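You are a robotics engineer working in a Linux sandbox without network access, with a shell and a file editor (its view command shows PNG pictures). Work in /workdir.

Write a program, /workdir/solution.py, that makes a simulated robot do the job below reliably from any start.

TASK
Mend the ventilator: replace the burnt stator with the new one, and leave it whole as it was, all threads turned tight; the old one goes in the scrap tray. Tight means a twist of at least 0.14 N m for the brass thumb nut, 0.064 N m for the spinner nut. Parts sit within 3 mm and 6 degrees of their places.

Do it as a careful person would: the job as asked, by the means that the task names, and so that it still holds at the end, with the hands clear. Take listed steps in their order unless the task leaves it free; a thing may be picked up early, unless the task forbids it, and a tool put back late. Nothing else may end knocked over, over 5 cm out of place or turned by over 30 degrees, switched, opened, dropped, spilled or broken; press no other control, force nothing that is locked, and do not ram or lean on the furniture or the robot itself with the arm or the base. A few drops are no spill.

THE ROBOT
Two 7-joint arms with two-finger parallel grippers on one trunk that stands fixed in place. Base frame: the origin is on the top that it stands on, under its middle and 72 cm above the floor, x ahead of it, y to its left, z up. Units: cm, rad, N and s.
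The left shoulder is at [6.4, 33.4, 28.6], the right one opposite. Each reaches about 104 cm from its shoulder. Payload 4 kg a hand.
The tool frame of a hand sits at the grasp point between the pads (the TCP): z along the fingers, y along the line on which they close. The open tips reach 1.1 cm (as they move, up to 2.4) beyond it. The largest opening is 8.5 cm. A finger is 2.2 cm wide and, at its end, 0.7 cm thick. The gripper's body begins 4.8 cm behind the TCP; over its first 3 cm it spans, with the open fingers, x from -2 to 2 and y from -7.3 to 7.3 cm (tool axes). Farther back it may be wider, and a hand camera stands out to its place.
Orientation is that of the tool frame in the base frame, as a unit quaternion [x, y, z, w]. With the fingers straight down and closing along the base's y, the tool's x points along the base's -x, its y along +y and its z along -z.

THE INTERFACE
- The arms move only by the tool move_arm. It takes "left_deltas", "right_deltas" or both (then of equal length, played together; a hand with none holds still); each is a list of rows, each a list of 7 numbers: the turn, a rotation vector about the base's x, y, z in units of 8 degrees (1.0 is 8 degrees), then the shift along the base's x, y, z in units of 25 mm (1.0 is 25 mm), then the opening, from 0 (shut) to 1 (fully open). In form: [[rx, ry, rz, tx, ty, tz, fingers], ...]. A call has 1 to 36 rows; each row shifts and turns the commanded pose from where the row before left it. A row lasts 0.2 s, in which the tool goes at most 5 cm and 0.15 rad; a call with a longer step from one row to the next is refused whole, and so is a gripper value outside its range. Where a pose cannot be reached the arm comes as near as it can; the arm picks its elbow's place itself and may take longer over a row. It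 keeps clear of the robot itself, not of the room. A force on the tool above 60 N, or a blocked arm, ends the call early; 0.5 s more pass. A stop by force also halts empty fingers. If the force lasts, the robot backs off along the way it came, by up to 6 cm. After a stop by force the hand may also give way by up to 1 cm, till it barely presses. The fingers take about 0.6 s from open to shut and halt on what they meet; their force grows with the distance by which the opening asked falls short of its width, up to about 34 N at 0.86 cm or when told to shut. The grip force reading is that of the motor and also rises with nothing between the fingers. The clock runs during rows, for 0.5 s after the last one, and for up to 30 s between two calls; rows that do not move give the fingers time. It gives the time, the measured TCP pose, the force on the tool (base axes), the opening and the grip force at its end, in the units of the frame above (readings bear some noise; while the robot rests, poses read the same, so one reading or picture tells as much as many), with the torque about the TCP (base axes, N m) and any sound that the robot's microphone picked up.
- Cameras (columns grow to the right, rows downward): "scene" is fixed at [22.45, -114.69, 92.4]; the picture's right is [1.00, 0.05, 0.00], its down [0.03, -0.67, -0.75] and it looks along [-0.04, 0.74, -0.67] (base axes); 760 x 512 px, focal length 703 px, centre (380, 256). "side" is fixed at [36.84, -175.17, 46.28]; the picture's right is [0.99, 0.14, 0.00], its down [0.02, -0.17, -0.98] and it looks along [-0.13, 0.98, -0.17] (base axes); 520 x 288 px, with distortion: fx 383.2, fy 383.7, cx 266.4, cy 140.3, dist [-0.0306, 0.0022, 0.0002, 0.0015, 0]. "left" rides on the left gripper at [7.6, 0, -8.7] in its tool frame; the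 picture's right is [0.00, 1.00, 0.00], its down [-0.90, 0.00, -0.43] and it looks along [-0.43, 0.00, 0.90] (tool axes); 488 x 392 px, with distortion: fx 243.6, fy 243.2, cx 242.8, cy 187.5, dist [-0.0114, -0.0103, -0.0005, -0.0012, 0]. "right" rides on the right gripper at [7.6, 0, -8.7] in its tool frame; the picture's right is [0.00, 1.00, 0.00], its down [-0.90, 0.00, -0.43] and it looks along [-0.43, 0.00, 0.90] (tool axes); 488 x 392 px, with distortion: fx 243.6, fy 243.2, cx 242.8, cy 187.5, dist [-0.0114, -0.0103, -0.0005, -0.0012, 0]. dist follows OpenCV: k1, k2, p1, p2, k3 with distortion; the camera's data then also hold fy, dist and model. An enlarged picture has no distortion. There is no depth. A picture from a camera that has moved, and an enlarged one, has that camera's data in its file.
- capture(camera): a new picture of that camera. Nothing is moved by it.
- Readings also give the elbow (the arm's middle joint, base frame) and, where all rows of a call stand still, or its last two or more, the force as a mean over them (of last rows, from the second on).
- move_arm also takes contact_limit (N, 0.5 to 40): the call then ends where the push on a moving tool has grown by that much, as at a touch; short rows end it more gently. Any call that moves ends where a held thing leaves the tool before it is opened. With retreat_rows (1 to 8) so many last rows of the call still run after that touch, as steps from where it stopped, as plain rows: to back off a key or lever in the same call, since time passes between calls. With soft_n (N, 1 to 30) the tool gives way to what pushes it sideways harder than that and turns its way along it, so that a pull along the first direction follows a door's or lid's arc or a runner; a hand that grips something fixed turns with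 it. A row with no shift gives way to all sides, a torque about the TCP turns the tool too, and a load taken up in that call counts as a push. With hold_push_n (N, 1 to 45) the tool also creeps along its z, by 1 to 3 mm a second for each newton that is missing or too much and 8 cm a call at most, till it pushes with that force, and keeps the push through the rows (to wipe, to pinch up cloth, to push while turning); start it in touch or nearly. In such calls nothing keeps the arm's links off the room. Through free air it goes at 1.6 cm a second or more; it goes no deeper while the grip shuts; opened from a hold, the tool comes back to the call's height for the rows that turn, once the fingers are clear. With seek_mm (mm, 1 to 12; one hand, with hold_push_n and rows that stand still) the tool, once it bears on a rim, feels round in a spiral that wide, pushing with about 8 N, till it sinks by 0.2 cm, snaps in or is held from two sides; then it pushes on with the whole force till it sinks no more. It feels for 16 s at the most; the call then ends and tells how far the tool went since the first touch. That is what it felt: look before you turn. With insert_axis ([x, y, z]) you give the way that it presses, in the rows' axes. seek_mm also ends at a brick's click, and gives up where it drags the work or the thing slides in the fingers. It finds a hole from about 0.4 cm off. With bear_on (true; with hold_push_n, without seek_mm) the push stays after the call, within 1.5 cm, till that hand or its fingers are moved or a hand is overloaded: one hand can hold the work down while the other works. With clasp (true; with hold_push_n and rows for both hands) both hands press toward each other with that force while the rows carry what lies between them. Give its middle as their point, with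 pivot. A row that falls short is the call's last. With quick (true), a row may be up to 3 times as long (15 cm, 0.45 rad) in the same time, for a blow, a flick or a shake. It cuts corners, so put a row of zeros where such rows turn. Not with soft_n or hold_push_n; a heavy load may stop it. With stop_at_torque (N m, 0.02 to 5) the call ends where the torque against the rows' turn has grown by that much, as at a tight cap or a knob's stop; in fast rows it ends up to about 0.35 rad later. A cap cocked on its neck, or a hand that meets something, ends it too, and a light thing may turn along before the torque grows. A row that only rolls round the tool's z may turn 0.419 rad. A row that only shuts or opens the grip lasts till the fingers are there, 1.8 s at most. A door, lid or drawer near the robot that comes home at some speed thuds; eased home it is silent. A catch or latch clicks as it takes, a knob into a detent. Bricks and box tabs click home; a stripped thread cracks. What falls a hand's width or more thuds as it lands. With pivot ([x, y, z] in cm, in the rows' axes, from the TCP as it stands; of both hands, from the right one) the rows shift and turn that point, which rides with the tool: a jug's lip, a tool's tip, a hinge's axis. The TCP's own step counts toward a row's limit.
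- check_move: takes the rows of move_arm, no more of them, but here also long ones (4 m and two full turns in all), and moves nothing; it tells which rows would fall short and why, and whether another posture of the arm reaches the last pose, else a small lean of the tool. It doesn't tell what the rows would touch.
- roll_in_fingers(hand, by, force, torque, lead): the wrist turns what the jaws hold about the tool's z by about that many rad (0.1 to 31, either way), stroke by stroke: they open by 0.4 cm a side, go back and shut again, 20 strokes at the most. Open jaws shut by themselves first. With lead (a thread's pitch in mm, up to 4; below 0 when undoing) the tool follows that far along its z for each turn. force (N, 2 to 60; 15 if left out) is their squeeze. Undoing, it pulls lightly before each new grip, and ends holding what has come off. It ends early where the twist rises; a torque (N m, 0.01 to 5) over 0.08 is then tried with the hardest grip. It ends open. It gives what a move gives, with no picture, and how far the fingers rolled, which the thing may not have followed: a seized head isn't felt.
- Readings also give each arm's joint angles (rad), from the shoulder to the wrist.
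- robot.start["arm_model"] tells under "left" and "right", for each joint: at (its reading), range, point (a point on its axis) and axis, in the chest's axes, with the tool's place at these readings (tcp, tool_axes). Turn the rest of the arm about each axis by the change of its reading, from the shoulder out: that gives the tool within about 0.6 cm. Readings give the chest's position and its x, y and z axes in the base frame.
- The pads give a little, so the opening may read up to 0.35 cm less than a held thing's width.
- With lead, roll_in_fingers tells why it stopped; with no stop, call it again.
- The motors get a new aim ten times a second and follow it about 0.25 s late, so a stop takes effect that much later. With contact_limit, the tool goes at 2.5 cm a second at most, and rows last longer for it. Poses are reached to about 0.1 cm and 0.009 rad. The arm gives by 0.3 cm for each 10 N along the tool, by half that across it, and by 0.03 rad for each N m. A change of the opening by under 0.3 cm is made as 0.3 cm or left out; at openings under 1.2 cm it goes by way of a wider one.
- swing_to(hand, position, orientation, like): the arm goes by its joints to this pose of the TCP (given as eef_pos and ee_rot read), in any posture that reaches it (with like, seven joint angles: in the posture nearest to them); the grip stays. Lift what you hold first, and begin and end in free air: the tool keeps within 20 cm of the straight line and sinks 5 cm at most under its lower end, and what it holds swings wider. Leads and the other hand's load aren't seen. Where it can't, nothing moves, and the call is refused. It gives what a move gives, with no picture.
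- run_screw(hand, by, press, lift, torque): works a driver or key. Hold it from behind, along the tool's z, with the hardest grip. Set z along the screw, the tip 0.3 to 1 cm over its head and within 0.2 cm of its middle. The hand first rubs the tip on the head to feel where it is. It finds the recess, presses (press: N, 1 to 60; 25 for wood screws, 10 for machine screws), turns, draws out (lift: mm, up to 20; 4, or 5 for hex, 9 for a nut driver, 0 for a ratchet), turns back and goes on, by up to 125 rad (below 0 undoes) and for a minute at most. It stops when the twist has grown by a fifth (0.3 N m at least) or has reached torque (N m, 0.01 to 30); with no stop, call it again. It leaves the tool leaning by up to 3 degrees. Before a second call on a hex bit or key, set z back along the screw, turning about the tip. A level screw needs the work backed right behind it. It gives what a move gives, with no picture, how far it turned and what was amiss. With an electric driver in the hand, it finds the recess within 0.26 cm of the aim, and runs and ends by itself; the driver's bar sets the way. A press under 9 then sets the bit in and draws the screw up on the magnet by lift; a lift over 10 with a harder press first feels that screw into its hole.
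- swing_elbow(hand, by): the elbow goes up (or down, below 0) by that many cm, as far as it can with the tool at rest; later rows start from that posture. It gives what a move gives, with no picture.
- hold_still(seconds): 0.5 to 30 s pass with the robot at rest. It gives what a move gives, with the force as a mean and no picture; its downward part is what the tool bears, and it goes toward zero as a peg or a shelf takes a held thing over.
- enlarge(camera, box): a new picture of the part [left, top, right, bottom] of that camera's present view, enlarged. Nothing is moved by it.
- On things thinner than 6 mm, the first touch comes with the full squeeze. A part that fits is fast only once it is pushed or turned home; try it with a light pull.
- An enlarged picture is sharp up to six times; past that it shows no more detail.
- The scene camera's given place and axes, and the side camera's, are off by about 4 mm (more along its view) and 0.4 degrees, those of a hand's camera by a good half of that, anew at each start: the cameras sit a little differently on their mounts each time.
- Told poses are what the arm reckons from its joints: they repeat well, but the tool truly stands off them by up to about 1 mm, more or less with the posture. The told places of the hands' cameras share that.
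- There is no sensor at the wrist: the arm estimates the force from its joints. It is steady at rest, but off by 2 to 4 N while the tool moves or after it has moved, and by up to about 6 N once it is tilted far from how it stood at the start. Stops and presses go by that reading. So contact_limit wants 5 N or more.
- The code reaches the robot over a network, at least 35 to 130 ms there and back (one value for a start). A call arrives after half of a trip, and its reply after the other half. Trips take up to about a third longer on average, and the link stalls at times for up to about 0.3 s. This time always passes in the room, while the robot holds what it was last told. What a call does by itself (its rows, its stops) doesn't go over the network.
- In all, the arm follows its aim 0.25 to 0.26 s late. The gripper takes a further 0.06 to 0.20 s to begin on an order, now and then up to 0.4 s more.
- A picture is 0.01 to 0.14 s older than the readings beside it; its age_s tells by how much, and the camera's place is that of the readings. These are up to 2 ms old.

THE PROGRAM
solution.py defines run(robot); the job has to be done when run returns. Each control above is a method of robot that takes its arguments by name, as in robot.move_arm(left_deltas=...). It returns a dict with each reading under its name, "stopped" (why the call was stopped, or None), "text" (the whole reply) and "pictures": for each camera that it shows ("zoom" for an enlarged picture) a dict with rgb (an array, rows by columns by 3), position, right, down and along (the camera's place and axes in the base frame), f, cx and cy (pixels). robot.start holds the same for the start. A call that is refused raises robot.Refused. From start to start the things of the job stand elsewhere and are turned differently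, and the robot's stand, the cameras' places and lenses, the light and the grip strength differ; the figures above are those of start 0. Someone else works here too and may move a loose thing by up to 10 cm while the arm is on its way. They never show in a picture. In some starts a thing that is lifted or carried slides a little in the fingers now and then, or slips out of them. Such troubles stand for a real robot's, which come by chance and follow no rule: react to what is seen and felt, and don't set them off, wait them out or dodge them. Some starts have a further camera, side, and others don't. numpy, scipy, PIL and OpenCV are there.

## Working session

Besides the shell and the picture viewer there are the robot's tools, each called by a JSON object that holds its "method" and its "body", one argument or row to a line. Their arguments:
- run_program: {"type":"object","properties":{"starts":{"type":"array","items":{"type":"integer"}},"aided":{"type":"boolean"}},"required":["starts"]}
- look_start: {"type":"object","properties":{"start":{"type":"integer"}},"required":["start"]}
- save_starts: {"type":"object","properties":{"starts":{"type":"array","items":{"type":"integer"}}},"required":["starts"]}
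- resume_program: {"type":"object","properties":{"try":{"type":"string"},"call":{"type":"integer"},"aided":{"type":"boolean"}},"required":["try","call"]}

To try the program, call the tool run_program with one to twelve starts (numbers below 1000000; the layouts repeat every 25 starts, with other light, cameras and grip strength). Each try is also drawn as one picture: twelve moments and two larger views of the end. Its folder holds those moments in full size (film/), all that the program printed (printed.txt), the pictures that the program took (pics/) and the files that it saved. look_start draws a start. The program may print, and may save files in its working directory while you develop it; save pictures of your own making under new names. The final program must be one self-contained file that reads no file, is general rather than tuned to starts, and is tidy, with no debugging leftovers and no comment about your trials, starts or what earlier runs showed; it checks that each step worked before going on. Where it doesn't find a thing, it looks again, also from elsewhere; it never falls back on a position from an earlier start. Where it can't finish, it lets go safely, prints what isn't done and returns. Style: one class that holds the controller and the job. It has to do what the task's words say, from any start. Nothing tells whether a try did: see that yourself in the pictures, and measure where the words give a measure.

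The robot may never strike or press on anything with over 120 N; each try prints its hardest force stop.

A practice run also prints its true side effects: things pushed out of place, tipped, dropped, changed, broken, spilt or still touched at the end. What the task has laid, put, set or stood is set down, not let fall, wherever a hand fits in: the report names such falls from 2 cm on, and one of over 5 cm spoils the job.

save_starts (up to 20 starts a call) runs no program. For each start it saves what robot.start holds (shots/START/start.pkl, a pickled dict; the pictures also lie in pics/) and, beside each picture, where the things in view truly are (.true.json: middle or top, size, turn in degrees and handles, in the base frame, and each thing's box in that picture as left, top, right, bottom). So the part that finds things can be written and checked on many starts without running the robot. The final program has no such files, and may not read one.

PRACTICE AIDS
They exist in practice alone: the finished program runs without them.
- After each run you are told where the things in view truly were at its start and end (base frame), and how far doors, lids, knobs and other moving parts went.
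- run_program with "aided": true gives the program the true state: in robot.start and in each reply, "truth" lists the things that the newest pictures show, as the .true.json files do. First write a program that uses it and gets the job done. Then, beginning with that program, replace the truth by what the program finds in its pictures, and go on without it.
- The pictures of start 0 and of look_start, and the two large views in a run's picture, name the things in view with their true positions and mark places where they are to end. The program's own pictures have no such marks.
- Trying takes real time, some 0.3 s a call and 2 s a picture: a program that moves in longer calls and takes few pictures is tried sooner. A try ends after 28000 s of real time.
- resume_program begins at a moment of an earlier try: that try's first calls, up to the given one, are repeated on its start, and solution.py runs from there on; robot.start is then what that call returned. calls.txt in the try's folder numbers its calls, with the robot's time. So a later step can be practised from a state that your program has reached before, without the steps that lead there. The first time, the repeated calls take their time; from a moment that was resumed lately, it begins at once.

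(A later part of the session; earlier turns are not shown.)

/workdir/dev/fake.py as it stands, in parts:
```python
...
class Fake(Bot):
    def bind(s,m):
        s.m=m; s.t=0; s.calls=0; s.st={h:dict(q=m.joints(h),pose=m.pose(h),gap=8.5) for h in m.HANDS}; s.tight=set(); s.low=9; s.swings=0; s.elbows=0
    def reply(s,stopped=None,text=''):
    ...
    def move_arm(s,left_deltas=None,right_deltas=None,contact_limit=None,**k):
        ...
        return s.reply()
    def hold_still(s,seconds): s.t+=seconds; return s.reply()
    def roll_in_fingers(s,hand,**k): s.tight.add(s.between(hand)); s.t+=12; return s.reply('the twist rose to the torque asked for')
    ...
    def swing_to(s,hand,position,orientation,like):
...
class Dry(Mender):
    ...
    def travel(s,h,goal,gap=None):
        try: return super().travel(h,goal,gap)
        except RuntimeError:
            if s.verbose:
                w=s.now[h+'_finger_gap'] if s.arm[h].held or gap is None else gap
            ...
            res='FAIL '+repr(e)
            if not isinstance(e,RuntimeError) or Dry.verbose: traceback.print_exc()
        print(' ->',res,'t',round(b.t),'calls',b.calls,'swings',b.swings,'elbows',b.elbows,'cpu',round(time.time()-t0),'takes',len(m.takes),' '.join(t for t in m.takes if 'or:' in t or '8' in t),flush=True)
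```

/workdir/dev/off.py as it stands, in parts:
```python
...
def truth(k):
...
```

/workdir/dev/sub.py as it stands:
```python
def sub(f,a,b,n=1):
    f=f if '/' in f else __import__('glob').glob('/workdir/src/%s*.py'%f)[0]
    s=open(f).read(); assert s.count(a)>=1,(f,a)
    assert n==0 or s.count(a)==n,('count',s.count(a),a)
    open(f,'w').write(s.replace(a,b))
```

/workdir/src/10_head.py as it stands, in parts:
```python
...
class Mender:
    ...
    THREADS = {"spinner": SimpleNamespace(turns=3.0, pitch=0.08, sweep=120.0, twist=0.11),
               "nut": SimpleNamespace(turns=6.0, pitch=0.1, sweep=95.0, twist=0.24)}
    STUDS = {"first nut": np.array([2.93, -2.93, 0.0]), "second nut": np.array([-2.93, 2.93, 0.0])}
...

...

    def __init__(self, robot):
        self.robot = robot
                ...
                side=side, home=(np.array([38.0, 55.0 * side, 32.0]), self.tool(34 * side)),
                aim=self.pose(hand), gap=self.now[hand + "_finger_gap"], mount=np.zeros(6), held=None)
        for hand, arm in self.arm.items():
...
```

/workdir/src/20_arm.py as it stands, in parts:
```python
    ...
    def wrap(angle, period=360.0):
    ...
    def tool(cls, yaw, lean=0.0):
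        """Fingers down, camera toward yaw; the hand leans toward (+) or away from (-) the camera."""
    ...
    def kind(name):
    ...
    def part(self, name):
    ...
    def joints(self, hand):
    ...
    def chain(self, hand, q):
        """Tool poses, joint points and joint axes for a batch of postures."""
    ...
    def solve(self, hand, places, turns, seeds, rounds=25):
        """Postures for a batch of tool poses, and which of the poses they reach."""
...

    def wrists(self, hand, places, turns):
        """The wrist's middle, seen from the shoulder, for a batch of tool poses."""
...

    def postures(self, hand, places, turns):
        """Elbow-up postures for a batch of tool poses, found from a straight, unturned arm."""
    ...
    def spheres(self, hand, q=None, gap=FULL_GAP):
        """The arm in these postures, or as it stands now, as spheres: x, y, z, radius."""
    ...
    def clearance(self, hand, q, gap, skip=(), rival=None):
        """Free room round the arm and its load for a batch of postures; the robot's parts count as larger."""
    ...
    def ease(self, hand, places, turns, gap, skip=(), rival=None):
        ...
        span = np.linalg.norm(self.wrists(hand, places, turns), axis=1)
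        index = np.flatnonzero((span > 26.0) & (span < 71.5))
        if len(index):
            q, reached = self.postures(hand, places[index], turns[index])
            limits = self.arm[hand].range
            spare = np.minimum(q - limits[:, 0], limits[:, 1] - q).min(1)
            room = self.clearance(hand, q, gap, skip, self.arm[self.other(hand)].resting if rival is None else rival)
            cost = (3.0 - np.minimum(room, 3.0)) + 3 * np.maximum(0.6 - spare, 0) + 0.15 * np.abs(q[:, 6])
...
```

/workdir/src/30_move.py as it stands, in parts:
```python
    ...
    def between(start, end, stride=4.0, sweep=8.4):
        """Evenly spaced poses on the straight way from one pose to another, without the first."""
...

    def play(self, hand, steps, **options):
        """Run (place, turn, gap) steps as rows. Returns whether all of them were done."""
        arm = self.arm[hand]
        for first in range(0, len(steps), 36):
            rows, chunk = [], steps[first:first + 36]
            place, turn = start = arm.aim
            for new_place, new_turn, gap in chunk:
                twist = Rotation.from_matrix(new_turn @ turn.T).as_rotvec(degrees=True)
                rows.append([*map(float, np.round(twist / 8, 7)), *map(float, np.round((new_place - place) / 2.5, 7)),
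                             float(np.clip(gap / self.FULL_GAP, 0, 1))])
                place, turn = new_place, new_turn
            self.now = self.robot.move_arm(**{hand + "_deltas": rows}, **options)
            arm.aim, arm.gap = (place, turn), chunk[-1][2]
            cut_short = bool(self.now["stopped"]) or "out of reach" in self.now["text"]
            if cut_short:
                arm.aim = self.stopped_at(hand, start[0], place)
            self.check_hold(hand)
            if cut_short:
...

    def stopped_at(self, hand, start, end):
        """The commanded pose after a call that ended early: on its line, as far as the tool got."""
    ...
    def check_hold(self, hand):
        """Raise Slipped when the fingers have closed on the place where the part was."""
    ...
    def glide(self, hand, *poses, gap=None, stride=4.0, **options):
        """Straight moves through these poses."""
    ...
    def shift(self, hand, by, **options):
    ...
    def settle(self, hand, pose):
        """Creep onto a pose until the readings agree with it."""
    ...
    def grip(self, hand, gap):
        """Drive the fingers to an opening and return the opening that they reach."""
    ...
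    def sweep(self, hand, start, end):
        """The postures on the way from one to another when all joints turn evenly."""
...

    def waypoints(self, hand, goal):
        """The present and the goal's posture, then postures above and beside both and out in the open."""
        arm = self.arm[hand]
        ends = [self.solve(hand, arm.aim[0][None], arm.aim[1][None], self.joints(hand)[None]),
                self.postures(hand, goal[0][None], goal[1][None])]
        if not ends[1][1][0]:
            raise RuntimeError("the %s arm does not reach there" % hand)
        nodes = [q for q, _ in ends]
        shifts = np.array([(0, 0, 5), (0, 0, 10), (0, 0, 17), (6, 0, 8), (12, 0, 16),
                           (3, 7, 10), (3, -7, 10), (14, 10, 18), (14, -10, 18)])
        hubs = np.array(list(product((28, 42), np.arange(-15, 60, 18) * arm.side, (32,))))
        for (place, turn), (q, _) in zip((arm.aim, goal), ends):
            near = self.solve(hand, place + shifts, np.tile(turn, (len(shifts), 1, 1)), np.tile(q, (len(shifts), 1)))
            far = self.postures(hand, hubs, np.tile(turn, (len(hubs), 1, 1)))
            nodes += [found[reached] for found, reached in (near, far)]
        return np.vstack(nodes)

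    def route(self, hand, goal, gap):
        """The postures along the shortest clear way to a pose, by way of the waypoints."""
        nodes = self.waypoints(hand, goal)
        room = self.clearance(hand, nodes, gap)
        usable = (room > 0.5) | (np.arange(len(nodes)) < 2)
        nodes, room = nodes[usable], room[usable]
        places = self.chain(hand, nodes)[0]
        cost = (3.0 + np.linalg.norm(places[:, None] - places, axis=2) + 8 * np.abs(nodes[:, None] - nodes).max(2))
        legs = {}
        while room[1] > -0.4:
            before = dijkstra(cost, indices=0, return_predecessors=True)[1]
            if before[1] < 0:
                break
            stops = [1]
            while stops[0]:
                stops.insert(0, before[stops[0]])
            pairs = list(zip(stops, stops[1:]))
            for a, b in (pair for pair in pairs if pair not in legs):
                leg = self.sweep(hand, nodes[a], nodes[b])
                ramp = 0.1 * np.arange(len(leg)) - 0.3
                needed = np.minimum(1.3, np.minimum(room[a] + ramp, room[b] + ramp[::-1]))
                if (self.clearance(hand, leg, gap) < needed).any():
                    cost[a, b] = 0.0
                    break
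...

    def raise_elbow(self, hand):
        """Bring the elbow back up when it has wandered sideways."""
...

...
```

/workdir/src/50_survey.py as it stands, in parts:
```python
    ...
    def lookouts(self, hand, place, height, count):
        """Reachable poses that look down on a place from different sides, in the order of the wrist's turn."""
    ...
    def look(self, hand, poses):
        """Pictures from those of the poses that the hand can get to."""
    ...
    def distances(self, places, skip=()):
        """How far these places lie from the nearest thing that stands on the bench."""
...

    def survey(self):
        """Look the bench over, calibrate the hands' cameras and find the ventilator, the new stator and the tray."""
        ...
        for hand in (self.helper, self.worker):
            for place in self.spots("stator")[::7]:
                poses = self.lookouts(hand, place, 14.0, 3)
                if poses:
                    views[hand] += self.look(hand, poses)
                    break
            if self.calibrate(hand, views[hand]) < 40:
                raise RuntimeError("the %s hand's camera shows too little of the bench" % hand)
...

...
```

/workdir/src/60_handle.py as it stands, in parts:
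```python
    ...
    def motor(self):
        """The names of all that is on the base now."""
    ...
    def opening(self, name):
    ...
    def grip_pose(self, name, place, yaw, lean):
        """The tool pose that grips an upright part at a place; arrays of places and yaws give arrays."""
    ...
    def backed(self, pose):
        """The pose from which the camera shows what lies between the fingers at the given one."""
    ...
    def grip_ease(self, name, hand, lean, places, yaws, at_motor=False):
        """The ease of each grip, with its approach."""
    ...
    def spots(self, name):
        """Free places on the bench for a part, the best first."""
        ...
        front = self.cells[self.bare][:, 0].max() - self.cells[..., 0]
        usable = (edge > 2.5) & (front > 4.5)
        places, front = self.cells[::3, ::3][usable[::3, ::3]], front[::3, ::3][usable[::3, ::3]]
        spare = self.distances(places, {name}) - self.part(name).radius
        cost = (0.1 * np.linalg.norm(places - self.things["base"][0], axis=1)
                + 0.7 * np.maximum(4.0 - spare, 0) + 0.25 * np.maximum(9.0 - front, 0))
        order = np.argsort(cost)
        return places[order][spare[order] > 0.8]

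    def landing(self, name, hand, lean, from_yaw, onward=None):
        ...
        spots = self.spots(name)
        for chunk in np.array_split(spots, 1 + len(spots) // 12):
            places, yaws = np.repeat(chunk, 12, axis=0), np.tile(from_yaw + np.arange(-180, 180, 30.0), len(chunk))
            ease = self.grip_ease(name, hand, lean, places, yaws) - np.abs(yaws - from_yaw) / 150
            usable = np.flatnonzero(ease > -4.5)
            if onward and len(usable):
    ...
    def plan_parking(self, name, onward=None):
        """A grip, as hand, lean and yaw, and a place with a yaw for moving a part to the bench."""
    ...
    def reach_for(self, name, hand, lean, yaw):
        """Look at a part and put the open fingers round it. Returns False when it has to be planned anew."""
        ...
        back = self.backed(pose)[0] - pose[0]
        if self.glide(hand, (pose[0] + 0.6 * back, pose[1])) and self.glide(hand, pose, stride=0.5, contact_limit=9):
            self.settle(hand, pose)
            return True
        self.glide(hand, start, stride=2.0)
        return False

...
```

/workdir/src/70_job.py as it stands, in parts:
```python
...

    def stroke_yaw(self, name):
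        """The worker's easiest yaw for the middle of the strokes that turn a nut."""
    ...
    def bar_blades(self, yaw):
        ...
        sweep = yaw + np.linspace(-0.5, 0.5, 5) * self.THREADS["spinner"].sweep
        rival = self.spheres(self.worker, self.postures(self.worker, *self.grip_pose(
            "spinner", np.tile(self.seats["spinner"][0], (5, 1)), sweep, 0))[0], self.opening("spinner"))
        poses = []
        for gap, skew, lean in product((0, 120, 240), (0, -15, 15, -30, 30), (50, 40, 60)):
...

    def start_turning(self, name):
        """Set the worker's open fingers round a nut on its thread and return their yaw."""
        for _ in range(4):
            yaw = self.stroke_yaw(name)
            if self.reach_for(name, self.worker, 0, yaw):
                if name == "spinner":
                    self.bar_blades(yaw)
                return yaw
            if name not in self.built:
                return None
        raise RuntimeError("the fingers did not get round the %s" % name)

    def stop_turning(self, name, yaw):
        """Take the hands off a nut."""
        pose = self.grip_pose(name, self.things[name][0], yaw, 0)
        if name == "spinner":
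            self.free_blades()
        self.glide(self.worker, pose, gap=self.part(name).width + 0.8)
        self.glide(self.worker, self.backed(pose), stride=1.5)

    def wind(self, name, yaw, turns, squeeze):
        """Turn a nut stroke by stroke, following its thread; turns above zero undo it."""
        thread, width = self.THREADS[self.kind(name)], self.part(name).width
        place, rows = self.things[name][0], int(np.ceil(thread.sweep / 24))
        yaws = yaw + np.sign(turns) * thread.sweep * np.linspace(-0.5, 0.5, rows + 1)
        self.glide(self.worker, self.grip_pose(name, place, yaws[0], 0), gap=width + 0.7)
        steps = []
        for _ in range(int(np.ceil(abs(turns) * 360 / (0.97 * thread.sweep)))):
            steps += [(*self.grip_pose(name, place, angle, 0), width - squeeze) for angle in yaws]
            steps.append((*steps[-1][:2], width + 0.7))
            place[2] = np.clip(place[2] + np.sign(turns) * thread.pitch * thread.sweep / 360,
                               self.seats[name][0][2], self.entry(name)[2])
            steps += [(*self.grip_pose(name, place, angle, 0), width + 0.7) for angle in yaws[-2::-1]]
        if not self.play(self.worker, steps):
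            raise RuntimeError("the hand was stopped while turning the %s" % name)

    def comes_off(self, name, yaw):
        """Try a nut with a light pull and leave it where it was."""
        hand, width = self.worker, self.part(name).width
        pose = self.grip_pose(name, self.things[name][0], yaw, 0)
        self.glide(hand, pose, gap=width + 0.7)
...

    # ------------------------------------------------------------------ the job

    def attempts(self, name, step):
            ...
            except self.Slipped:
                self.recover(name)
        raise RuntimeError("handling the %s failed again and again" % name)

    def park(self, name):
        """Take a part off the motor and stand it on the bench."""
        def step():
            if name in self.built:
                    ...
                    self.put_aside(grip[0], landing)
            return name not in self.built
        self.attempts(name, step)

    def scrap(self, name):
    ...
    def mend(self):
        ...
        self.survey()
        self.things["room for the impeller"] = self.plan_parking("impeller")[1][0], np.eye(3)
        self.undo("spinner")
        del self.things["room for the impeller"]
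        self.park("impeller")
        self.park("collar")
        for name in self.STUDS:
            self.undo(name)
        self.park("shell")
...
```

View /workdir/pics/m.png

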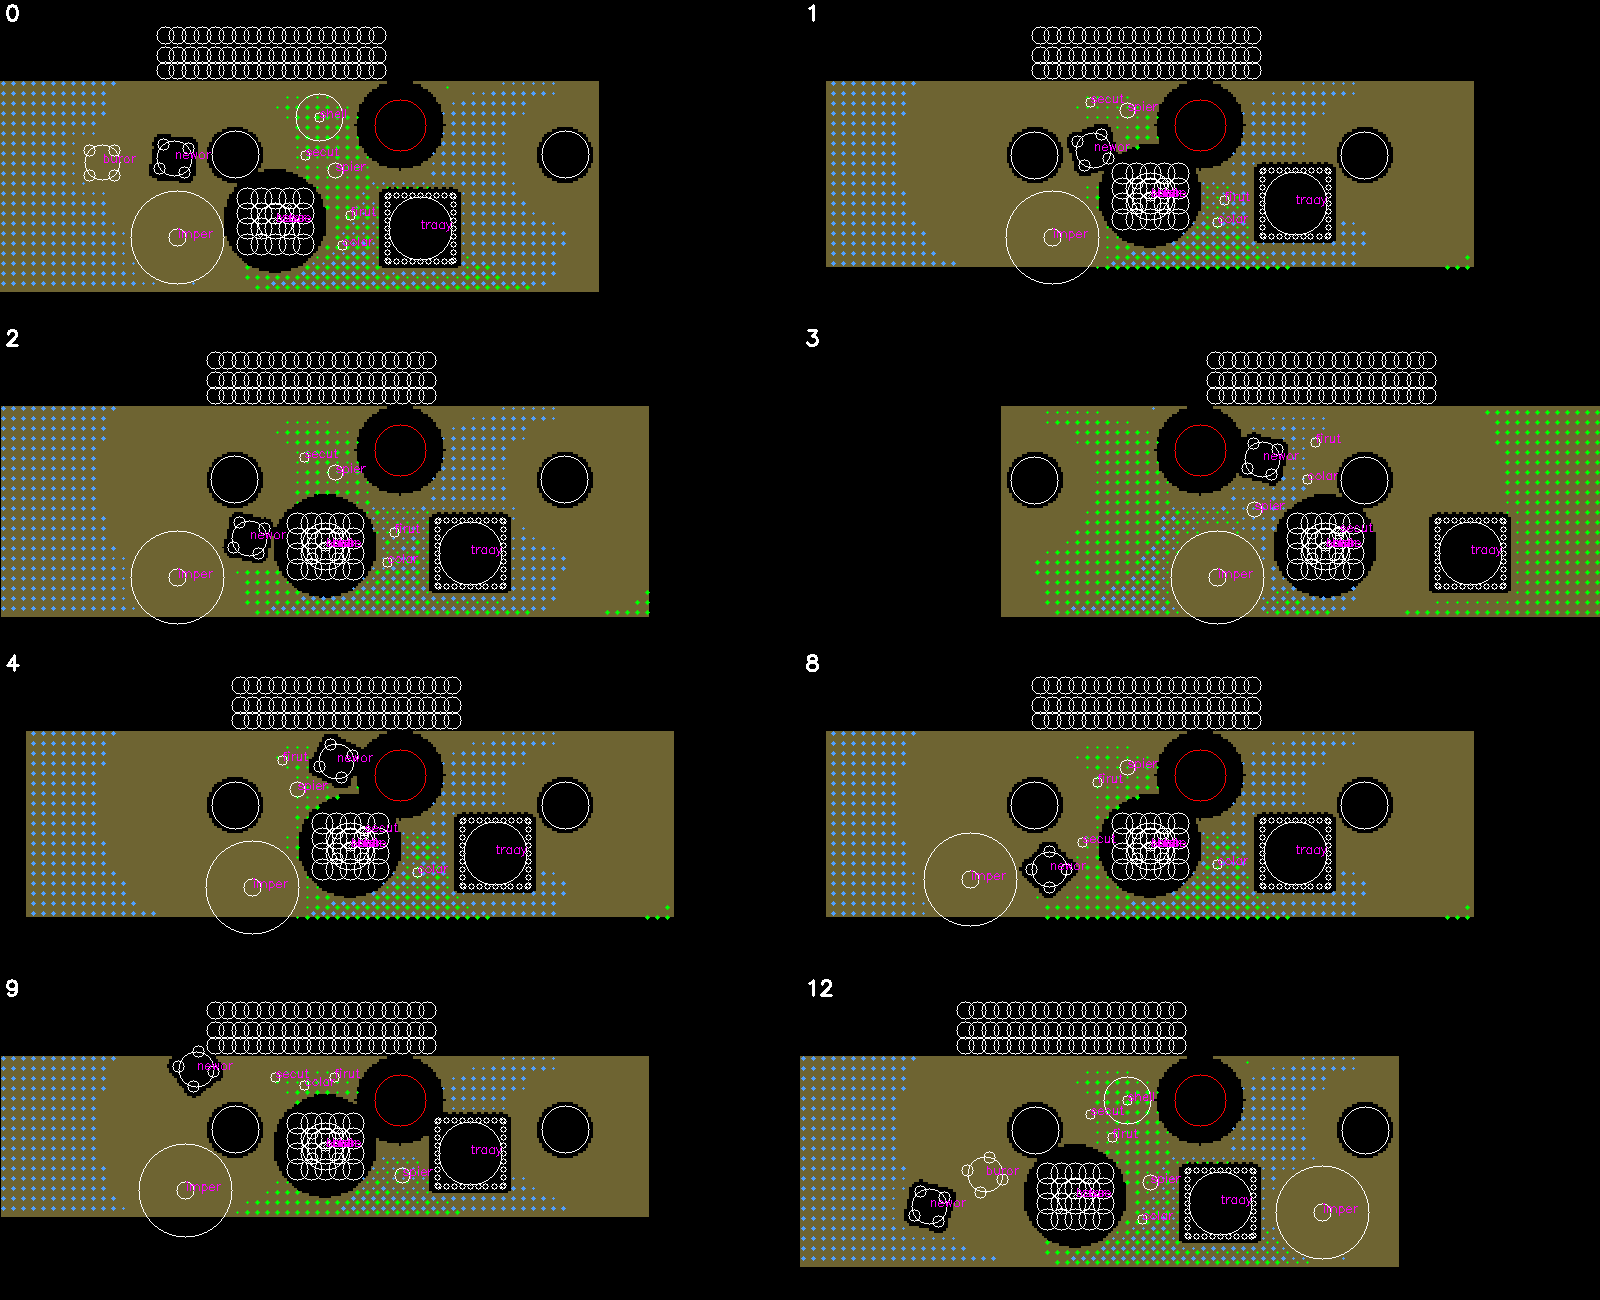

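```bash
cd /workdir/dev && python3 - <<'E'
from sub import sub
sub('10','''    def __init__(self, robot):''','''    class Blocked(Exception):
        """The arm cannot get to a pose."""

    def __init__(self, robot):''')
sub('10','mount=np.zeros(6), held=None)','mount=np.zeros(6), held=None, barred=[])')
sub('20','''        index = np.flatnonzero((span > 26.0) & (span < 71.5))
''','''        usable = (span > 26.0) & (span < 71.5)
        for place, turn in self.arm[hand].barred:
            usable &= (np.linalg.norm(places - place, axis=1) > 3.0) | (np.abs(turns - turn).max((1, 2)) > 0.2)
        index = np.flatnonzero(usable)
''')
sub('30','''    def play(self, hand, steps, **options):
        """Run (place, turn, gap) steps as rows. Returns whether all of them were done."""
        arm = self.arm[hand]
        for first in range(0, len(steps), 36):
            rows, chunk = [], steps[first:first + 36]
            place, turn = start = arm.aim
            for new_place, new_turn, gap in chunk:
                twist = Rotation.from_matrix(new_turn @ turn.T).as_rotvec(degrees=True)
                rows.append([*map(float, np.round(twist / 8, 7)), *map(float, np.round((new_place - place) / 2.5, 7)),
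                             float(np.clip(gap / self.FULL_GAP, 0, 1))])
                place, turn = new_place, new_turn
            self.now = self.robot.move_arm(**{hand + "_deltas": rows}, **options)
            arm.aim, arm.gap = (place, turn), chunk[-1][2]
            cut_short = bool(self.now["stopped"]) or "out of reach" in self.now["text"]
            if cut_short:
                arm.aim = self.stopped_at(hand, start[0], place)
''','''    def rows(self, hand, steps):
        """(place, turn, gap) steps as the argument that move_arm takes."""
        rows, (place, turn) = [], self.arm[hand].aim
        for new_place, new_turn, gap in steps:
            twist = Rotation.from_matrix(new_turn @ turn.T).as_rotvec(degrees=True)
            rows.append(np.r_[twist / 8, (new_place - place) / 2.5, np.clip(gap / self.FULL_GAP, 0, 1)].round(7).tolist())
            place, turn = new_place, new_turn
        return {hand + "_deltas": rows}

    def play(self, hand, steps, **options):
        """Run (place, turn, gap) steps. Returns whether all of them were done."""
        arm = self.arm[hand]
        for first in range(0, len(steps), 36):
            start, chunk = arm.aim, steps[first:first + 36]
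            self.now = self.robot.move_arm(**self.rows(hand, chunk), **options)
            arm.aim, arm.gap = chunk[-1][:2], chunk[-1][2]
            cut_short = bool(self.now["stopped"]) or "out of reach" in self.now["text"]
            if cut_short:
                arm.aim = self.stopped_at(hand, start[0], arm.aim[0])
''')
s=open('/workdir/src/30_move.py').read()
a=s.index('    def waypoints(self'); b=s.index('    def raise_elbow(self')
s=s[:a]+'''    def waypoints(self, hand, goal):
        """The present and the goal's posture, then postures above and beside both and out in the open."""
        arm = self.arm[hand]
        ends = [self.solve(hand, arm.aim[0][None], arm.aim[1][None], self.joints(hand)[None])[0],
                self.postures(hand, goal[0][None], goal[1][None])[0]]
        nodes = list(ends)
        shifts = np.array([(0, 0, 5), (0, 0, 10), (0, 0, 17), (6, 0, 8), (12, 0, 16),
                           (3, 7, 10), (3, -7, 10), (14, 10, 18), (14, -10, 18)])
        hubs = np.array(list(product((28, 42), np.arange(-15, 60, 18) * arm.side, (32,))))
        for (place, turn), q in zip((arm.aim, goal), ends):
            near = self.solve(hand, place + shifts, np.tile(turn, (len(shifts), 1, 1)), np.tile(q, (len(shifts), 1)))
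            far = self.postures(hand, hubs, np.tile(turn, (len(hubs), 1, 1)))
            nodes += [found[reached & (self.spare(hand, found) > 0.15)] for found, reached in (near, far)]
        return np.vstack(nodes)

    def route(self, hand, goal, gap, failed):
        """The legs, as postures, of the shortest clear way to a pose; none where there is no way."""
        nodes = self.waypoints(hand, goal)
        room = self.clearance(hand, nodes, gap)
        usable = (room > 0.5) | (np.arange(len(nodes)) < 2)
        nodes, room = nodes[usable], room[usable]
        places = self.chain(hand, nodes)[0]
        cost = 6.0 + np.linalg.norm(places[:, None] - places, axis=2) + 8 * np.abs(nodes[:, None] - nodes).max(2)
        for leg in failed:
            cost[np.ix_(*(np.abs(nodes - end).max(1) < 0.35 for end in leg[[0, -1]]))] = 0.0
        legs = {}
        while room[1] > -0.4:
            before = dijkstra(cost, indices=0, return_predecessors=True)[1]
            if before[1] < 0:
                break
            stops = [1]
            while stops[0]:
                stops.insert(0, before[stops[0]])
            pairs = list(zip(stops, stops[1:]))
            for a, b in (pair for pair in pairs if pair not in legs):
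                leg = self.sweep(hand, nodes[a], nodes[b])
                ramp = 0.1 * np.arange(len(leg)) - 0.3
                needed = np.minimum(1.3, np.minimum(room[a] + ramp, room[b] + ramp[::-1]))
                if (self.clearance(hand, leg, gap) < needed).any():
                    cost[a, b] = 0.0
                    break
                legs[a, b] = leg
            else:
                return [legs[pair] for pair in pairs]
        return []

    def follow(self, hand, leg, gap, goal=None):
        """Lead the tool along the poses of these postures, in stretches that keep the elbow up."""
        poses = list(zip(*self.chain(hand, leg[1:])[:2]))
        poses = (poses[:-1] + [goal or poses[-1]])[::-1][::1 if self.arm[hand].held else 2][::-1]
        count = min(len(poses), 1 + int(max(np.ptp(leg[:, 0]) / 0.9, len(poses) / 36)))
        for stretch in np.array_split(np.arange(len(poses)), count):
            stretch = [poses[index] for index in stretch]
            if not (self.reaches(hand, stretch) and self.glide(hand, *stretch, gap=gap, stride=4.9)):
                return False
            self.raise_elbow(hand)
        return True

    def reaches(self, hand, poses):
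        """Ask the robot whether straight moves through these poses are within its reach."""
        steps = [(*pose, self.arm[hand].gap) for pose in poses]
        return "fall short" not in self.robot.check_move(**self.rows(hand, steps))["text"]

    def travel(self, hand, goal, gap=None):
        """Go through free air to a pose, in the posture that suits it."""
        arm, failed = self.arm[hand], []
        gap = arm.gap if gap is None else gap
        self.raise_elbow(hand)
        for attempt in range(7):
            legs = self.route(hand, goal, self.now[hand + "_finger_gap"] if arm.held else gap, failed)
            for leg in legs:
                if not self.follow(hand, leg, gap, goal if leg is legs[-1] else None):
                    failed.append(leg)
                    break
            else:
                if legs:
                    return
            if (attempt == 3 or not legs) and not self.unwind(hand):
                break
        arm.barred.append(goal)
        raise self.Blocked("the %s arm has no clear way" % hand)

    def unwind(self, hand):
        """Get out of an awkward posture by a swing in the open. Returns whether the posture changed."""
        arm = self.arm[hand]
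        if np.abs(self.postures(hand, arm.aim[0][None], arm.aim[1][None])[0] - self.joints(hand)).max() < 0.6:
            return False
        place, turn = arm.aim
        ways = [(np.r_[place[:2], max(place[2], 32.0)], turn), (np.array([max(place[0], 40.0), place[1], 34.0]), turn)]
        if not (self.reaches(hand, ways) and self.glide(hand, *ways)):
            return False
        like = self.postures(hand, ways[1][0][None], turn[None])[0][0]
        try:
            self.now = self.robot.swing_to(hand=hand, position=ways[1][0].tolist(), like=like.tolist(),
                                           orientation=Rotation.from_matrix(turn).as_quat().tolist())
        except self.robot.Refused:
            return False
        arm.aim = self.pose(hand)
        self.check_hold(hand)
        return True

'''+s[b:]
open('/workdir/src/30_move.py','w').write(s)
sub('20','''            limits = self.arm[hand].range
            spare = np.minimum(q - limits[:, 0], limits[:, 1] - q).min(1)
''','''            spare = self.spare(hand, q)
''')
sub('20','''    def wrists(self''','''    def spare(self, hand, q):
        """How far the nearest joint is from its end, in rad, for a batch of postures."""
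        low, high = self.arm[hand].range.T
        return np.minimum(q - low, high - q).min(1)

    def wrists(self''')
sub('50','except RuntimeError:','except self.Blocked:')
sub('50','''            for place in self.spots("stator")[::7]:
                poses = self.lookouts(hand, place, 14.0, 3)
                if poses:
                    views[hand] += self.look(hand, poses)
                    break
''','''            views[hand] += self.look(hand, self.lookouts(hand, self.clearing(hand), 14.0, 3))
''')
sub('50','''    def survey(self):''','''    def clearing(self, hand):
        """A place with much bare bench round it, over which the hand can turn freely."""
        share = ndimage.uniform_filter(self.bare.astype(float), 41)[::8, ::8].ravel()
        places, yaws = self.cells[::8, ::8].reshape(-1, 3)[share > 0.45], np.arange(0, 360, 60.0)
        ease = self.ease(hand, np.repeat(places + 14.0 * self.UP, len(yaws), axis=0),
                         self.tool(np.tile(yaws, len(places))), self.FULL_GAP)
        free = (ease.reshape(len(places), -1) > -2.0).mean(1)
        return places[np.argmax(free + share[share > 0.45] - np.linalg.norm(places - self.things["base"][0], axis=1) / 120)]

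    def survey(self):''')
sub('60','usable = (edge > 2.5) & (front > 4.5)','usable = (edge > 1.5) & (front > 2.2 + self.part(name).width / 2)')
sub('60','''        spare = self.distances(places, {name}) - self.part(name).radius
''','''        spare = self.distances(places, {name}) - self.part(name).radius
        if "new stator" in set(self.things) - self.built - {name}:
            spare = np.minimum(spare, np.linalg.norm(places - self.things["new stator"][0], axis=1) - 7.0 - self.part(name).radius)
''')
sub('60','''        for chunk in np.array_split(spots, 1 + len(spots) // 12):''','''        for least, chunk in product((-2.5, -5.0), np.array_split(spots, 1 + len(spots) // 12)):''')
sub('60','np.flatnonzero(ease > -4.5)','np.flatnonzero(ease > least)')
sub('60','''        if self.glide(hand, (pose[0] + 0.6 * back, pose[1])) and self.glide(hand, pose, stride=0.5, contact_limit=9):
            self.settle(hand, pose)
            return True
        self.glide(hand, start, stride=2.0)
''','''        near = pose[0] + 0.6 * back, pose[1]
        if not self.reaches(hand, [near, pose]):
            self.arm[hand].barred.append(pose)
        elif self.glide(hand, near) and self.glide(hand, pose, stride=0.5, contact_limit=9):
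            self.settle(hand, pose)
            return True
        self.glide(hand, start, stride=2.0)
''')
s=open('/workdir/src/70_job.py').read()
a=s.index('    def stroke_yaw(self'); b=s.index('        rival = self.spheres')
s=s[:a]+'''    def stroke(self, name):
        """The tool yaws along the widest and easiest stroke with which the worker can turn a nut."""
        yaws = self.yaw(self.seats[name]) + np.arange(0, 360, 6.0)
        pose = self.grip_pose(name, self.things[name][0], yaws, 0)
        ease = self.ease(self.worker, *pose, self.part(name).width + 0.8, self.motor())
        middles = self.grip_ease(name, self.worker, 0, self.things[name][0], yaws, True)
        if name != "spinner":
            ease[np.abs(self.wrap(yaws - yaws[0], 180)) > 49] = -np.inf
        roll = self.postures(self.worker, *pose)[0][:, 6]
        for half in range(int(self.THREADS[self.kind(name)].sweep / 12), 3, -1):
            spans = (np.arange(len(yaws))[:, None] + np.arange(-half, half + 1)) % len(yaws)
            rating = np.where(np.ptp(roll[spans], axis=1) < 3.0, middles + ease[spans].min(1), -np.inf)
            if np.isfinite(rating).any():
                return yaws[np.argmax(rating)] + 6.0 * half * np.linspace(-1, 1, 1 + int(np.ceil(half / 2)))
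        raise RuntimeError("no hand can turn the %s" % name)

    def bar_blades(self, stroke):
        """Put the helper's shut fingers between two blades, so that the rotor cannot turn."""
        fan, hand = self.things["base"][0], self.helper
'''+s[b:]
s=s.replace('''        rival = self.spheres(self.worker, self.postures(self.worker, *self.grip_pose(
            "spinner", np.tile(self.seats["spinner"][0], (5, 1)), sweep, 0))[0], self.opening("spinner"))
''','''        turning = self.postures(self.worker, *self.grip_pose("spinner", self.seats["spinner"][0], stroke, 0))[0]
        rival = self.spheres(self.worker, turning, self.opening("spinner"))
''')
a=s.index('    def start_turning(self'); b=s.index('    # ------------------------------------------------------------------ the job')
s=s[:a]+'''    def start_turning(self, name):
        """Set the worker's open fingers round a nut on its thread. Returns the stroke, or None if the nut is gone."""
        for _ in range(4):
            stroke = self.stroke(name)
            if self.reach_for(name, self.worker, 0, stroke.mean()):
                if name == "spinner":
                    self.bar_blades(stroke)
                return stroke
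            if name not in self.built:
                return None
        raise RuntimeError("the fingers did not get round the %s" % name)

    def on_nut(self, name, yaw):
        return self.grip_pose(name, self.things[name][0], yaw, 0)

    def stop_turning(self, name, stroke):
        """Take the hands off a nut."""
        if name == "spinner":
            self.free_blades()
        self.glide(self.worker, self.on_nut(name, stroke.mean()), gap=self.part(name).width + 0.8)
        self.glide(self.worker, self.backed(self.arm[self.worker].aim), stride=1.5)

    def wind(self, name, stroke, turns, squeeze):
        """Turn a nut stroke by stroke, following its thread; turns above zero undo it."""
        width, place = self.part(name).width, self.things[name][0]
        yaws = stroke if turns > 0 else stroke[::-1]
        rise = self.THREADS[self.kind(name)].pitch * (yaws[-1] - yaws[0]) / 360
        self.glide(self.worker, self.on_nut(name, yaws[0]), gap=width + 0.7)
        steps = []
        for _ in range(int(np.ceil(abs(turns) * 360 / (np.ptp(yaws) - 3.0)))):
            steps += [(*self.on_nut(name, yaw), width - squeeze) for yaw in yaws]
            steps.append((*steps[-1][:2], width + 0.7))
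            place[2] = np.clip(place[2] + rise, self.seats[name][0][2], self.entry(name)[2])
            steps += [(*self.on_nut(name, yaw), width + 0.7) for yaw in yaws[-2::-1]]
        if not self.play(self.worker, steps):
            raise RuntimeError("the hand was stopped while turning the %s" % name)

    def comes_off(self, name, stroke):
        """Try a nut with a light pull and leave it where it was."""
        hand, width, pose = self.worker, self.part(name).width, self.on_nut(name, stroke.mean())
        self.glide(hand, pose, gap=width + 0.7)
        self.grip(hand, width - 1.0)
        free = self.shift(hand, 0.6 * self.UP, stride=0.1, contact_limit=6)
        self.glide(hand, pose, stride=0.2)
        self.grip(hand, width + 0.7)
        return free

    def undo(self, name):
        """Unscrew a nut and stand it on the bench."""
        stroke = self.start_turning(name)
        for turns in (self.THREADS[self.kind(name)].turns + 0.3, 0.7, 1.5, 3.0):
            self.wind(name, stroke, turns, 0.6)
            if self.comes_off(name, stroke):
                self.stop_turning(name, stroke)
                return self.park(name)
        raise RuntimeError("the %s does not come off" % name)

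    def tighten(self, name, stroke):
        """Run a nut down and turn it until the twist has risen. Returns whether it is tight."""
        hand, thread = self.worker, self.THREADS[self.kind(name)]
        self.wind(name, stroke, 0.5 - thread.turns if name == "spinner" else -thread.turns, 0.4)
        for _ in range(8):
            self.glide(hand, self.on_nut(name, stroke[-1] - 3.0), gap=self.part(name).width + 0.7)
            self.now = self.robot.roll_in_fingers(hand=hand, by=float(np.radians(min(86.0, np.ptp(stroke) - 6.0))),
                                                  force=15.0, torque=thread.twist)
            self.arm[hand].aim, self.arm[hand].gap = self.pose(hand), self.now[hand + "_finger_gap"]
            if "torque asked for" in (self.now["stopped"] or ""):
                self.things[name][0][2] = self.seats[name][0][2]
                return not self.comes_off(name, stroke)
        return False

    def screw_on(self, name):
        """Put a nut on its thread and tighten it."""
        for _ in range(3):
            self.install(name)
            stroke = self.start_turning(name)
            if stroke is None:
                continue
            tight = self.tighten(name, stroke)
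            self.stop_turning(name, stroke)
            if tight:
                return
            self.things[name][0][2] = self.entry(name)[2]
            self.undo(name)
        raise RuntimeError("the %s does not get tight" % name)

'''+s[b:]
s=s.replace('''                self.recover(name)
''','''                self.recover(name)
            except self.Blocked:
                for hand in self.HANDS:
                    if self.arm[hand].held:
                        self.put_aside(hand)
''')
s=s.replace('''        self.things["room for the impeller"] = self.plan_parking("impeller")[1][0], np.eye(3)
        self.undo("spinner")
        del self.things["room for the impeller"]
''','''        for name in ("impeller", "shell"):
            self.things["room for the " + name] = self.plan_parking(name)[1][0], np.eye(3)
        self.undo("spinner")
''')
s=s.replace('''            return name not in self.built
        self.attempts''','''            return name not in self.built
        self.things.pop("room for the " + name, None)
        self.attempts''')
s=s.replace('''        for name in self.STUDS:
            self.screw_on(name)''','''        for name in reversed(self.STUDS):
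            self.screw_on(name)''')
open('/workdir/src/70_job.py','w').write(s)
sub('10','sweep=95.0','sweep=96.0')
f='/workdir/dev/fake.py'
sub(f,"    def hold_still(s","""    def check_move(s,left_deltas=None,right_deltas=None):
        h='left' if left_deltas else 'right'; a=s.st[h]; rows=left_deltas or right_deltas; assert len(rows)<=36
        q=a['q']; pose=a['pose']; s.calls+=1
        for r in rows:
            r=np.array(r); end=(pose[0]+r[3:6]*2.5,Rotation.from_rotvec(np.radians(r[:3]*8)).as_matrix()@pose[1])
            for p,R in s.m.between(pose,end):
                (q,),(ok,)=s.m.solve(h,p[None],R[None],q[None])
                if not ok: s.short+=1; return dict(text='would fall short')
            pose=end
        return dict(text='every row is in reach')
    def hold_still(s""")
sub(f,"s.swings=0;","s.swings=0; s.short=0;")
sub(f,"except RuntimeError:\n            if s.verbose:","except s.Blocked:\n            s.takes.append('BLK8')\n            if s.verbose:")
sub(f,"'swings',b.swings,","'swings',b.swings,'short',b.short,")
sub(f,"if not isinstance(e,RuntimeError)","if not isinstance(e,(RuntimeError,m.Blocked))")
sub(f,"(X>-9)&","((X>-9)|(np.abs(Y-c[1])>24))&")
E
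cd ..; OMP_NUM_THREADS=1 python3 dev/fake.py -v 0 2>&1 | grep -v "^  File\|^    try\|^   *~" | cut -c1-320 | tail -22
```

```text
Traceback (most recent call last):
RuntimeError: handling the burnt stator failed again and again
0 [19.2, -25.0] [6.7, -45.2, 2.2]  calib views right 7;  calib views left 11;
  take spinner left 0 0 [ 19.2 -25.   14. ]
  take impeller left 0 0 [ 19.2 -25.   10.4]
  take collar left 0 330 [ 19.2 -25.    8.8]
  take first nut left 0 -45 [ 22.1 -27.9   8. ]
  take second nut left 0 -45 [ 16.3 -22.1   8. ]
  take shell left 0 45 [ 19.2 -25.    5.2]
  take burnt stator left -60 270 [ 19.2 -25.    2.2]
  take burnt stator right -60 60 [ 24.  -47.5   0. ]
  take burnt stator right -60 -150 [ 24.  -47.5   0. ]
  take burnt stator right -60 -150 [ 24.  -47.5   0. ]
  take burnt stator right -60 -150 [ 24.  -47.5   0. ]
  take burnt stator right -60 -150 [ 24.  -47.5   0. ]
  take burnt stator right -60 -150 [ 24.  -47.5   0. ]
  take burnt stator right -60 -150 [ 24.  -47.5   0. ]
  take burnt stator right -60 -150 [ 24.  -47.5   0. ]
  take burnt stator right -60 -150 [ 24.  -47.5   0. ] -> FAIL RuntimeError('handling the burnt stator failed again and again') t 1020 calls 528 swings 0 short 0 elbows 60 cpu 13 takes 16 buror:l-60 buror:r-60 buror:r-60 buror:r-60 buror:r-60 buror:r-60 buror:r-60 buror:r-60 buror:r-60 buror:r-60
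```

```bash
cd /workdir/dev && cat > /tmp/d.py <<'E'
from plot import *
np.set_printoptions(linewidth=200,precision=2,suppress=True)
for k in map(int,sys.argv[1:]):
  b=Fake(k); m=Dry(b); b.bind(m); m.T=truth(k); m.takes=[]
  m.survey()
  for n in ('spinner','impeller','collar','first nut','second nut','shell'): m.built.remove(n); del m.things[n]
  print()
  for h in m.HANDS:
    for what,place,y0,atm in (('motor',m.seats['burnt stator'][0],0,True),('tray',m.things['tray'][0]+[0,0,.4],0,False),('new',m.things['new stator'][0],m.yaw(m.things['new stator']),False)):
        n='new stator' if what=='new' else 'burnt stator'
        print(k,h,what,[m.grip_ease(n,h,l,place,y0+np.arange(0,360,90.),atm) for l in (-60,-40,0)])
E
cp /tmp/d.py d.py; OMP_NUM_THREADS=1 python3 d.py 0 1 2 3 9 | sed 's/array//g'
```

```text
  calib views right 7;  calib views left 11;
0 left motor [([ -inf,  -inf,  -inf, -1.42]), ([ -inf,  -inf, -1.08, -0.5 ]), ([-0.2 , -1.8 ,  -inf, -1.86])]
0 left tray [([ -inf,  -inf, -3.88,  -inf]), ([ -inf, -4.2 , -3.51,  -inf]), ([-3.78, -4.01, -3.92, -3.68])]
0 left new [([-inf, -inf, -inf, -inf]), ([-inf, -inf, -inf, -inf]), ([-inf, -inf, -inf, -inf])]
0 right motor [([-inf, -inf, -inf, -inf]), ([-inf, -inf, -inf, -inf]), ([-inf, -inf, -inf, -inf])]
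0 right tray [([ -inf,  -inf, -3.46,  -inf]), ([ -inf,  -inf, -3.09, -4.18]), ([-3.07, -2.95, -3.18, -3.96])]
0 right new [([-inf, -inf, -inf, -inf]), ([-inf, -inf, -inf, -inf]), ([-inf, -inf, -inf, -inf])]
  calib views right 7;  calib views left 11;
1 left motor [([ -inf,  -inf, -0.81,  -inf]), ([ -inf,  -inf, -0.36,  -inf]), ([-0.21,  -inf, -0.26, -0.03])]
1 left tray [([-inf, -inf, -inf, -inf]), ([-inf, -inf, -inf, -inf]), ([-inf, -inf, -inf, -inf])]
1 left new [([-inf, -inf, -inf, -inf]), ([ -inf, -1.84,  -inf,  -inf]), ([-inf, -inf, -inf, -inf])]
1 right motor [([ -inf,  -inf, -1.69,  -inf]), ([ -inf,  -inf, -1.41,  -inf]), ([-inf, -inf, -inf, -inf])]
1 right tray [([ -inf,  -inf, -3.19,  -inf]), ([ -inf, -3.42, -2.7 ,  -inf]), ([-2.84, -2.66, -2.9 ,  -inf])]
1 right new [([-inf, -inf, -inf, -inf]), ([-inf, -inf, -inf, -inf]), ([-inf, -inf, -inf, -inf])]
  calib views right 7;  calib views left 11;
2 left motor [([ -inf,  -inf, -1.37,  -inf]), ([ -inf,  -inf, -0.5 , -1.37]), ([-0.19, -1.67, -0.28, -0.04])]
2 left tray [([ -inf,  -inf, -4.33,  -inf]), ([ -inf, -4.2 , -4.02,  -inf]), ([-inf, -inf, -inf, -inf])]
2 left new [([-inf, -inf, -inf, -inf]), ([-inf, -inf, -inf, -inf]), ([-inf, -inf, -inf, -inf])]
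2 right motor [([ -inf,  -inf, -1.85,  -inf]), ([ -inf,  -inf, -1.67,  -inf]), ([-inf, -inf, -inf, -inf])]
2 right tray [([ -inf,  -inf, -3.36,  -inf]), ([ -inf, -3.7 , -2.72,  -inf]), ([-2.86, -2.69, -2.95, -4.2 ])]
2 right new [([-inf, -inf, -inf, -inf]), ([-inf, -inf, -inf, -inf]), ([-inf, -inf, -inf, -inf])]
  calib views left 7;  calib views right 11;
3 left motor [([-inf, -inf, -inf, -inf]), ([-inf, -inf, -inf, -inf]), ([-inf, -inf, -inf, -inf])]
3 left tray [([ -inf,  -inf, -4.18,  -inf]), ([ -inf,  -inf, -3.89, -4.23]), ([-inf, -inf, -inf, -inf])]
3 left new [([-inf, -inf, -inf, -inf]), ([-inf, -inf, -inf, -inf]), ([-inf, -inf, -inf, -inf])]
3 right motor [([ -inf, -1.42,  -inf,  -inf]), ([ -inf, -0.5 , -1.07,  -inf]), ([-0.2 , -1.86,  -inf, -1.8 ])]
3 right tray [([-inf, -inf, -inf, -inf]), ([ -inf, -2.42,  -inf,  -inf]), ([-inf, -inf, -inf, -inf])]
3 right new [([-inf, -inf, -inf, -inf]), ([-inf, -inf, -inf, -inf]), ([ -inf,  -inf,  -inf, -0.05])]
  calib views right 7;  calib views left 11;
9 left motor [([ -inf,  -inf, -0.61,  -inf]), ([ -inf,  -inf, -0.35,  -inf]), ([-0.22,  -inf, -0.25, -1.06])]
9 left tray [([-inf, -inf, -inf, -inf]), ([ -inf,  -inf, -4.04,  -inf]), ([-inf, -inf, -inf, -inf])]
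9 left new [([-inf, -inf, -inf, -inf]), ([-inf, -inf, -inf, -inf]), ([-inf, -inf, -inf, -inf])]
9 right motor [([-inf, -inf, -inf, -inf]), ([ -inf,  -inf, -1.72,  -inf]), ([-inf, -inf, -inf, -inf])]
9 right tray [([ -inf,  -inf, -2.97,  -inf]), ([ -inf,  -inf, -2.71,  -inf]), ([-2.85, -2.65, -2.88,  -inf])]
9 right new [([-inf, -inf, -inf, -inf]), ([-inf, -inf, -inf, -inf]), ([-inf, -inf, -inf, -inf])]
```

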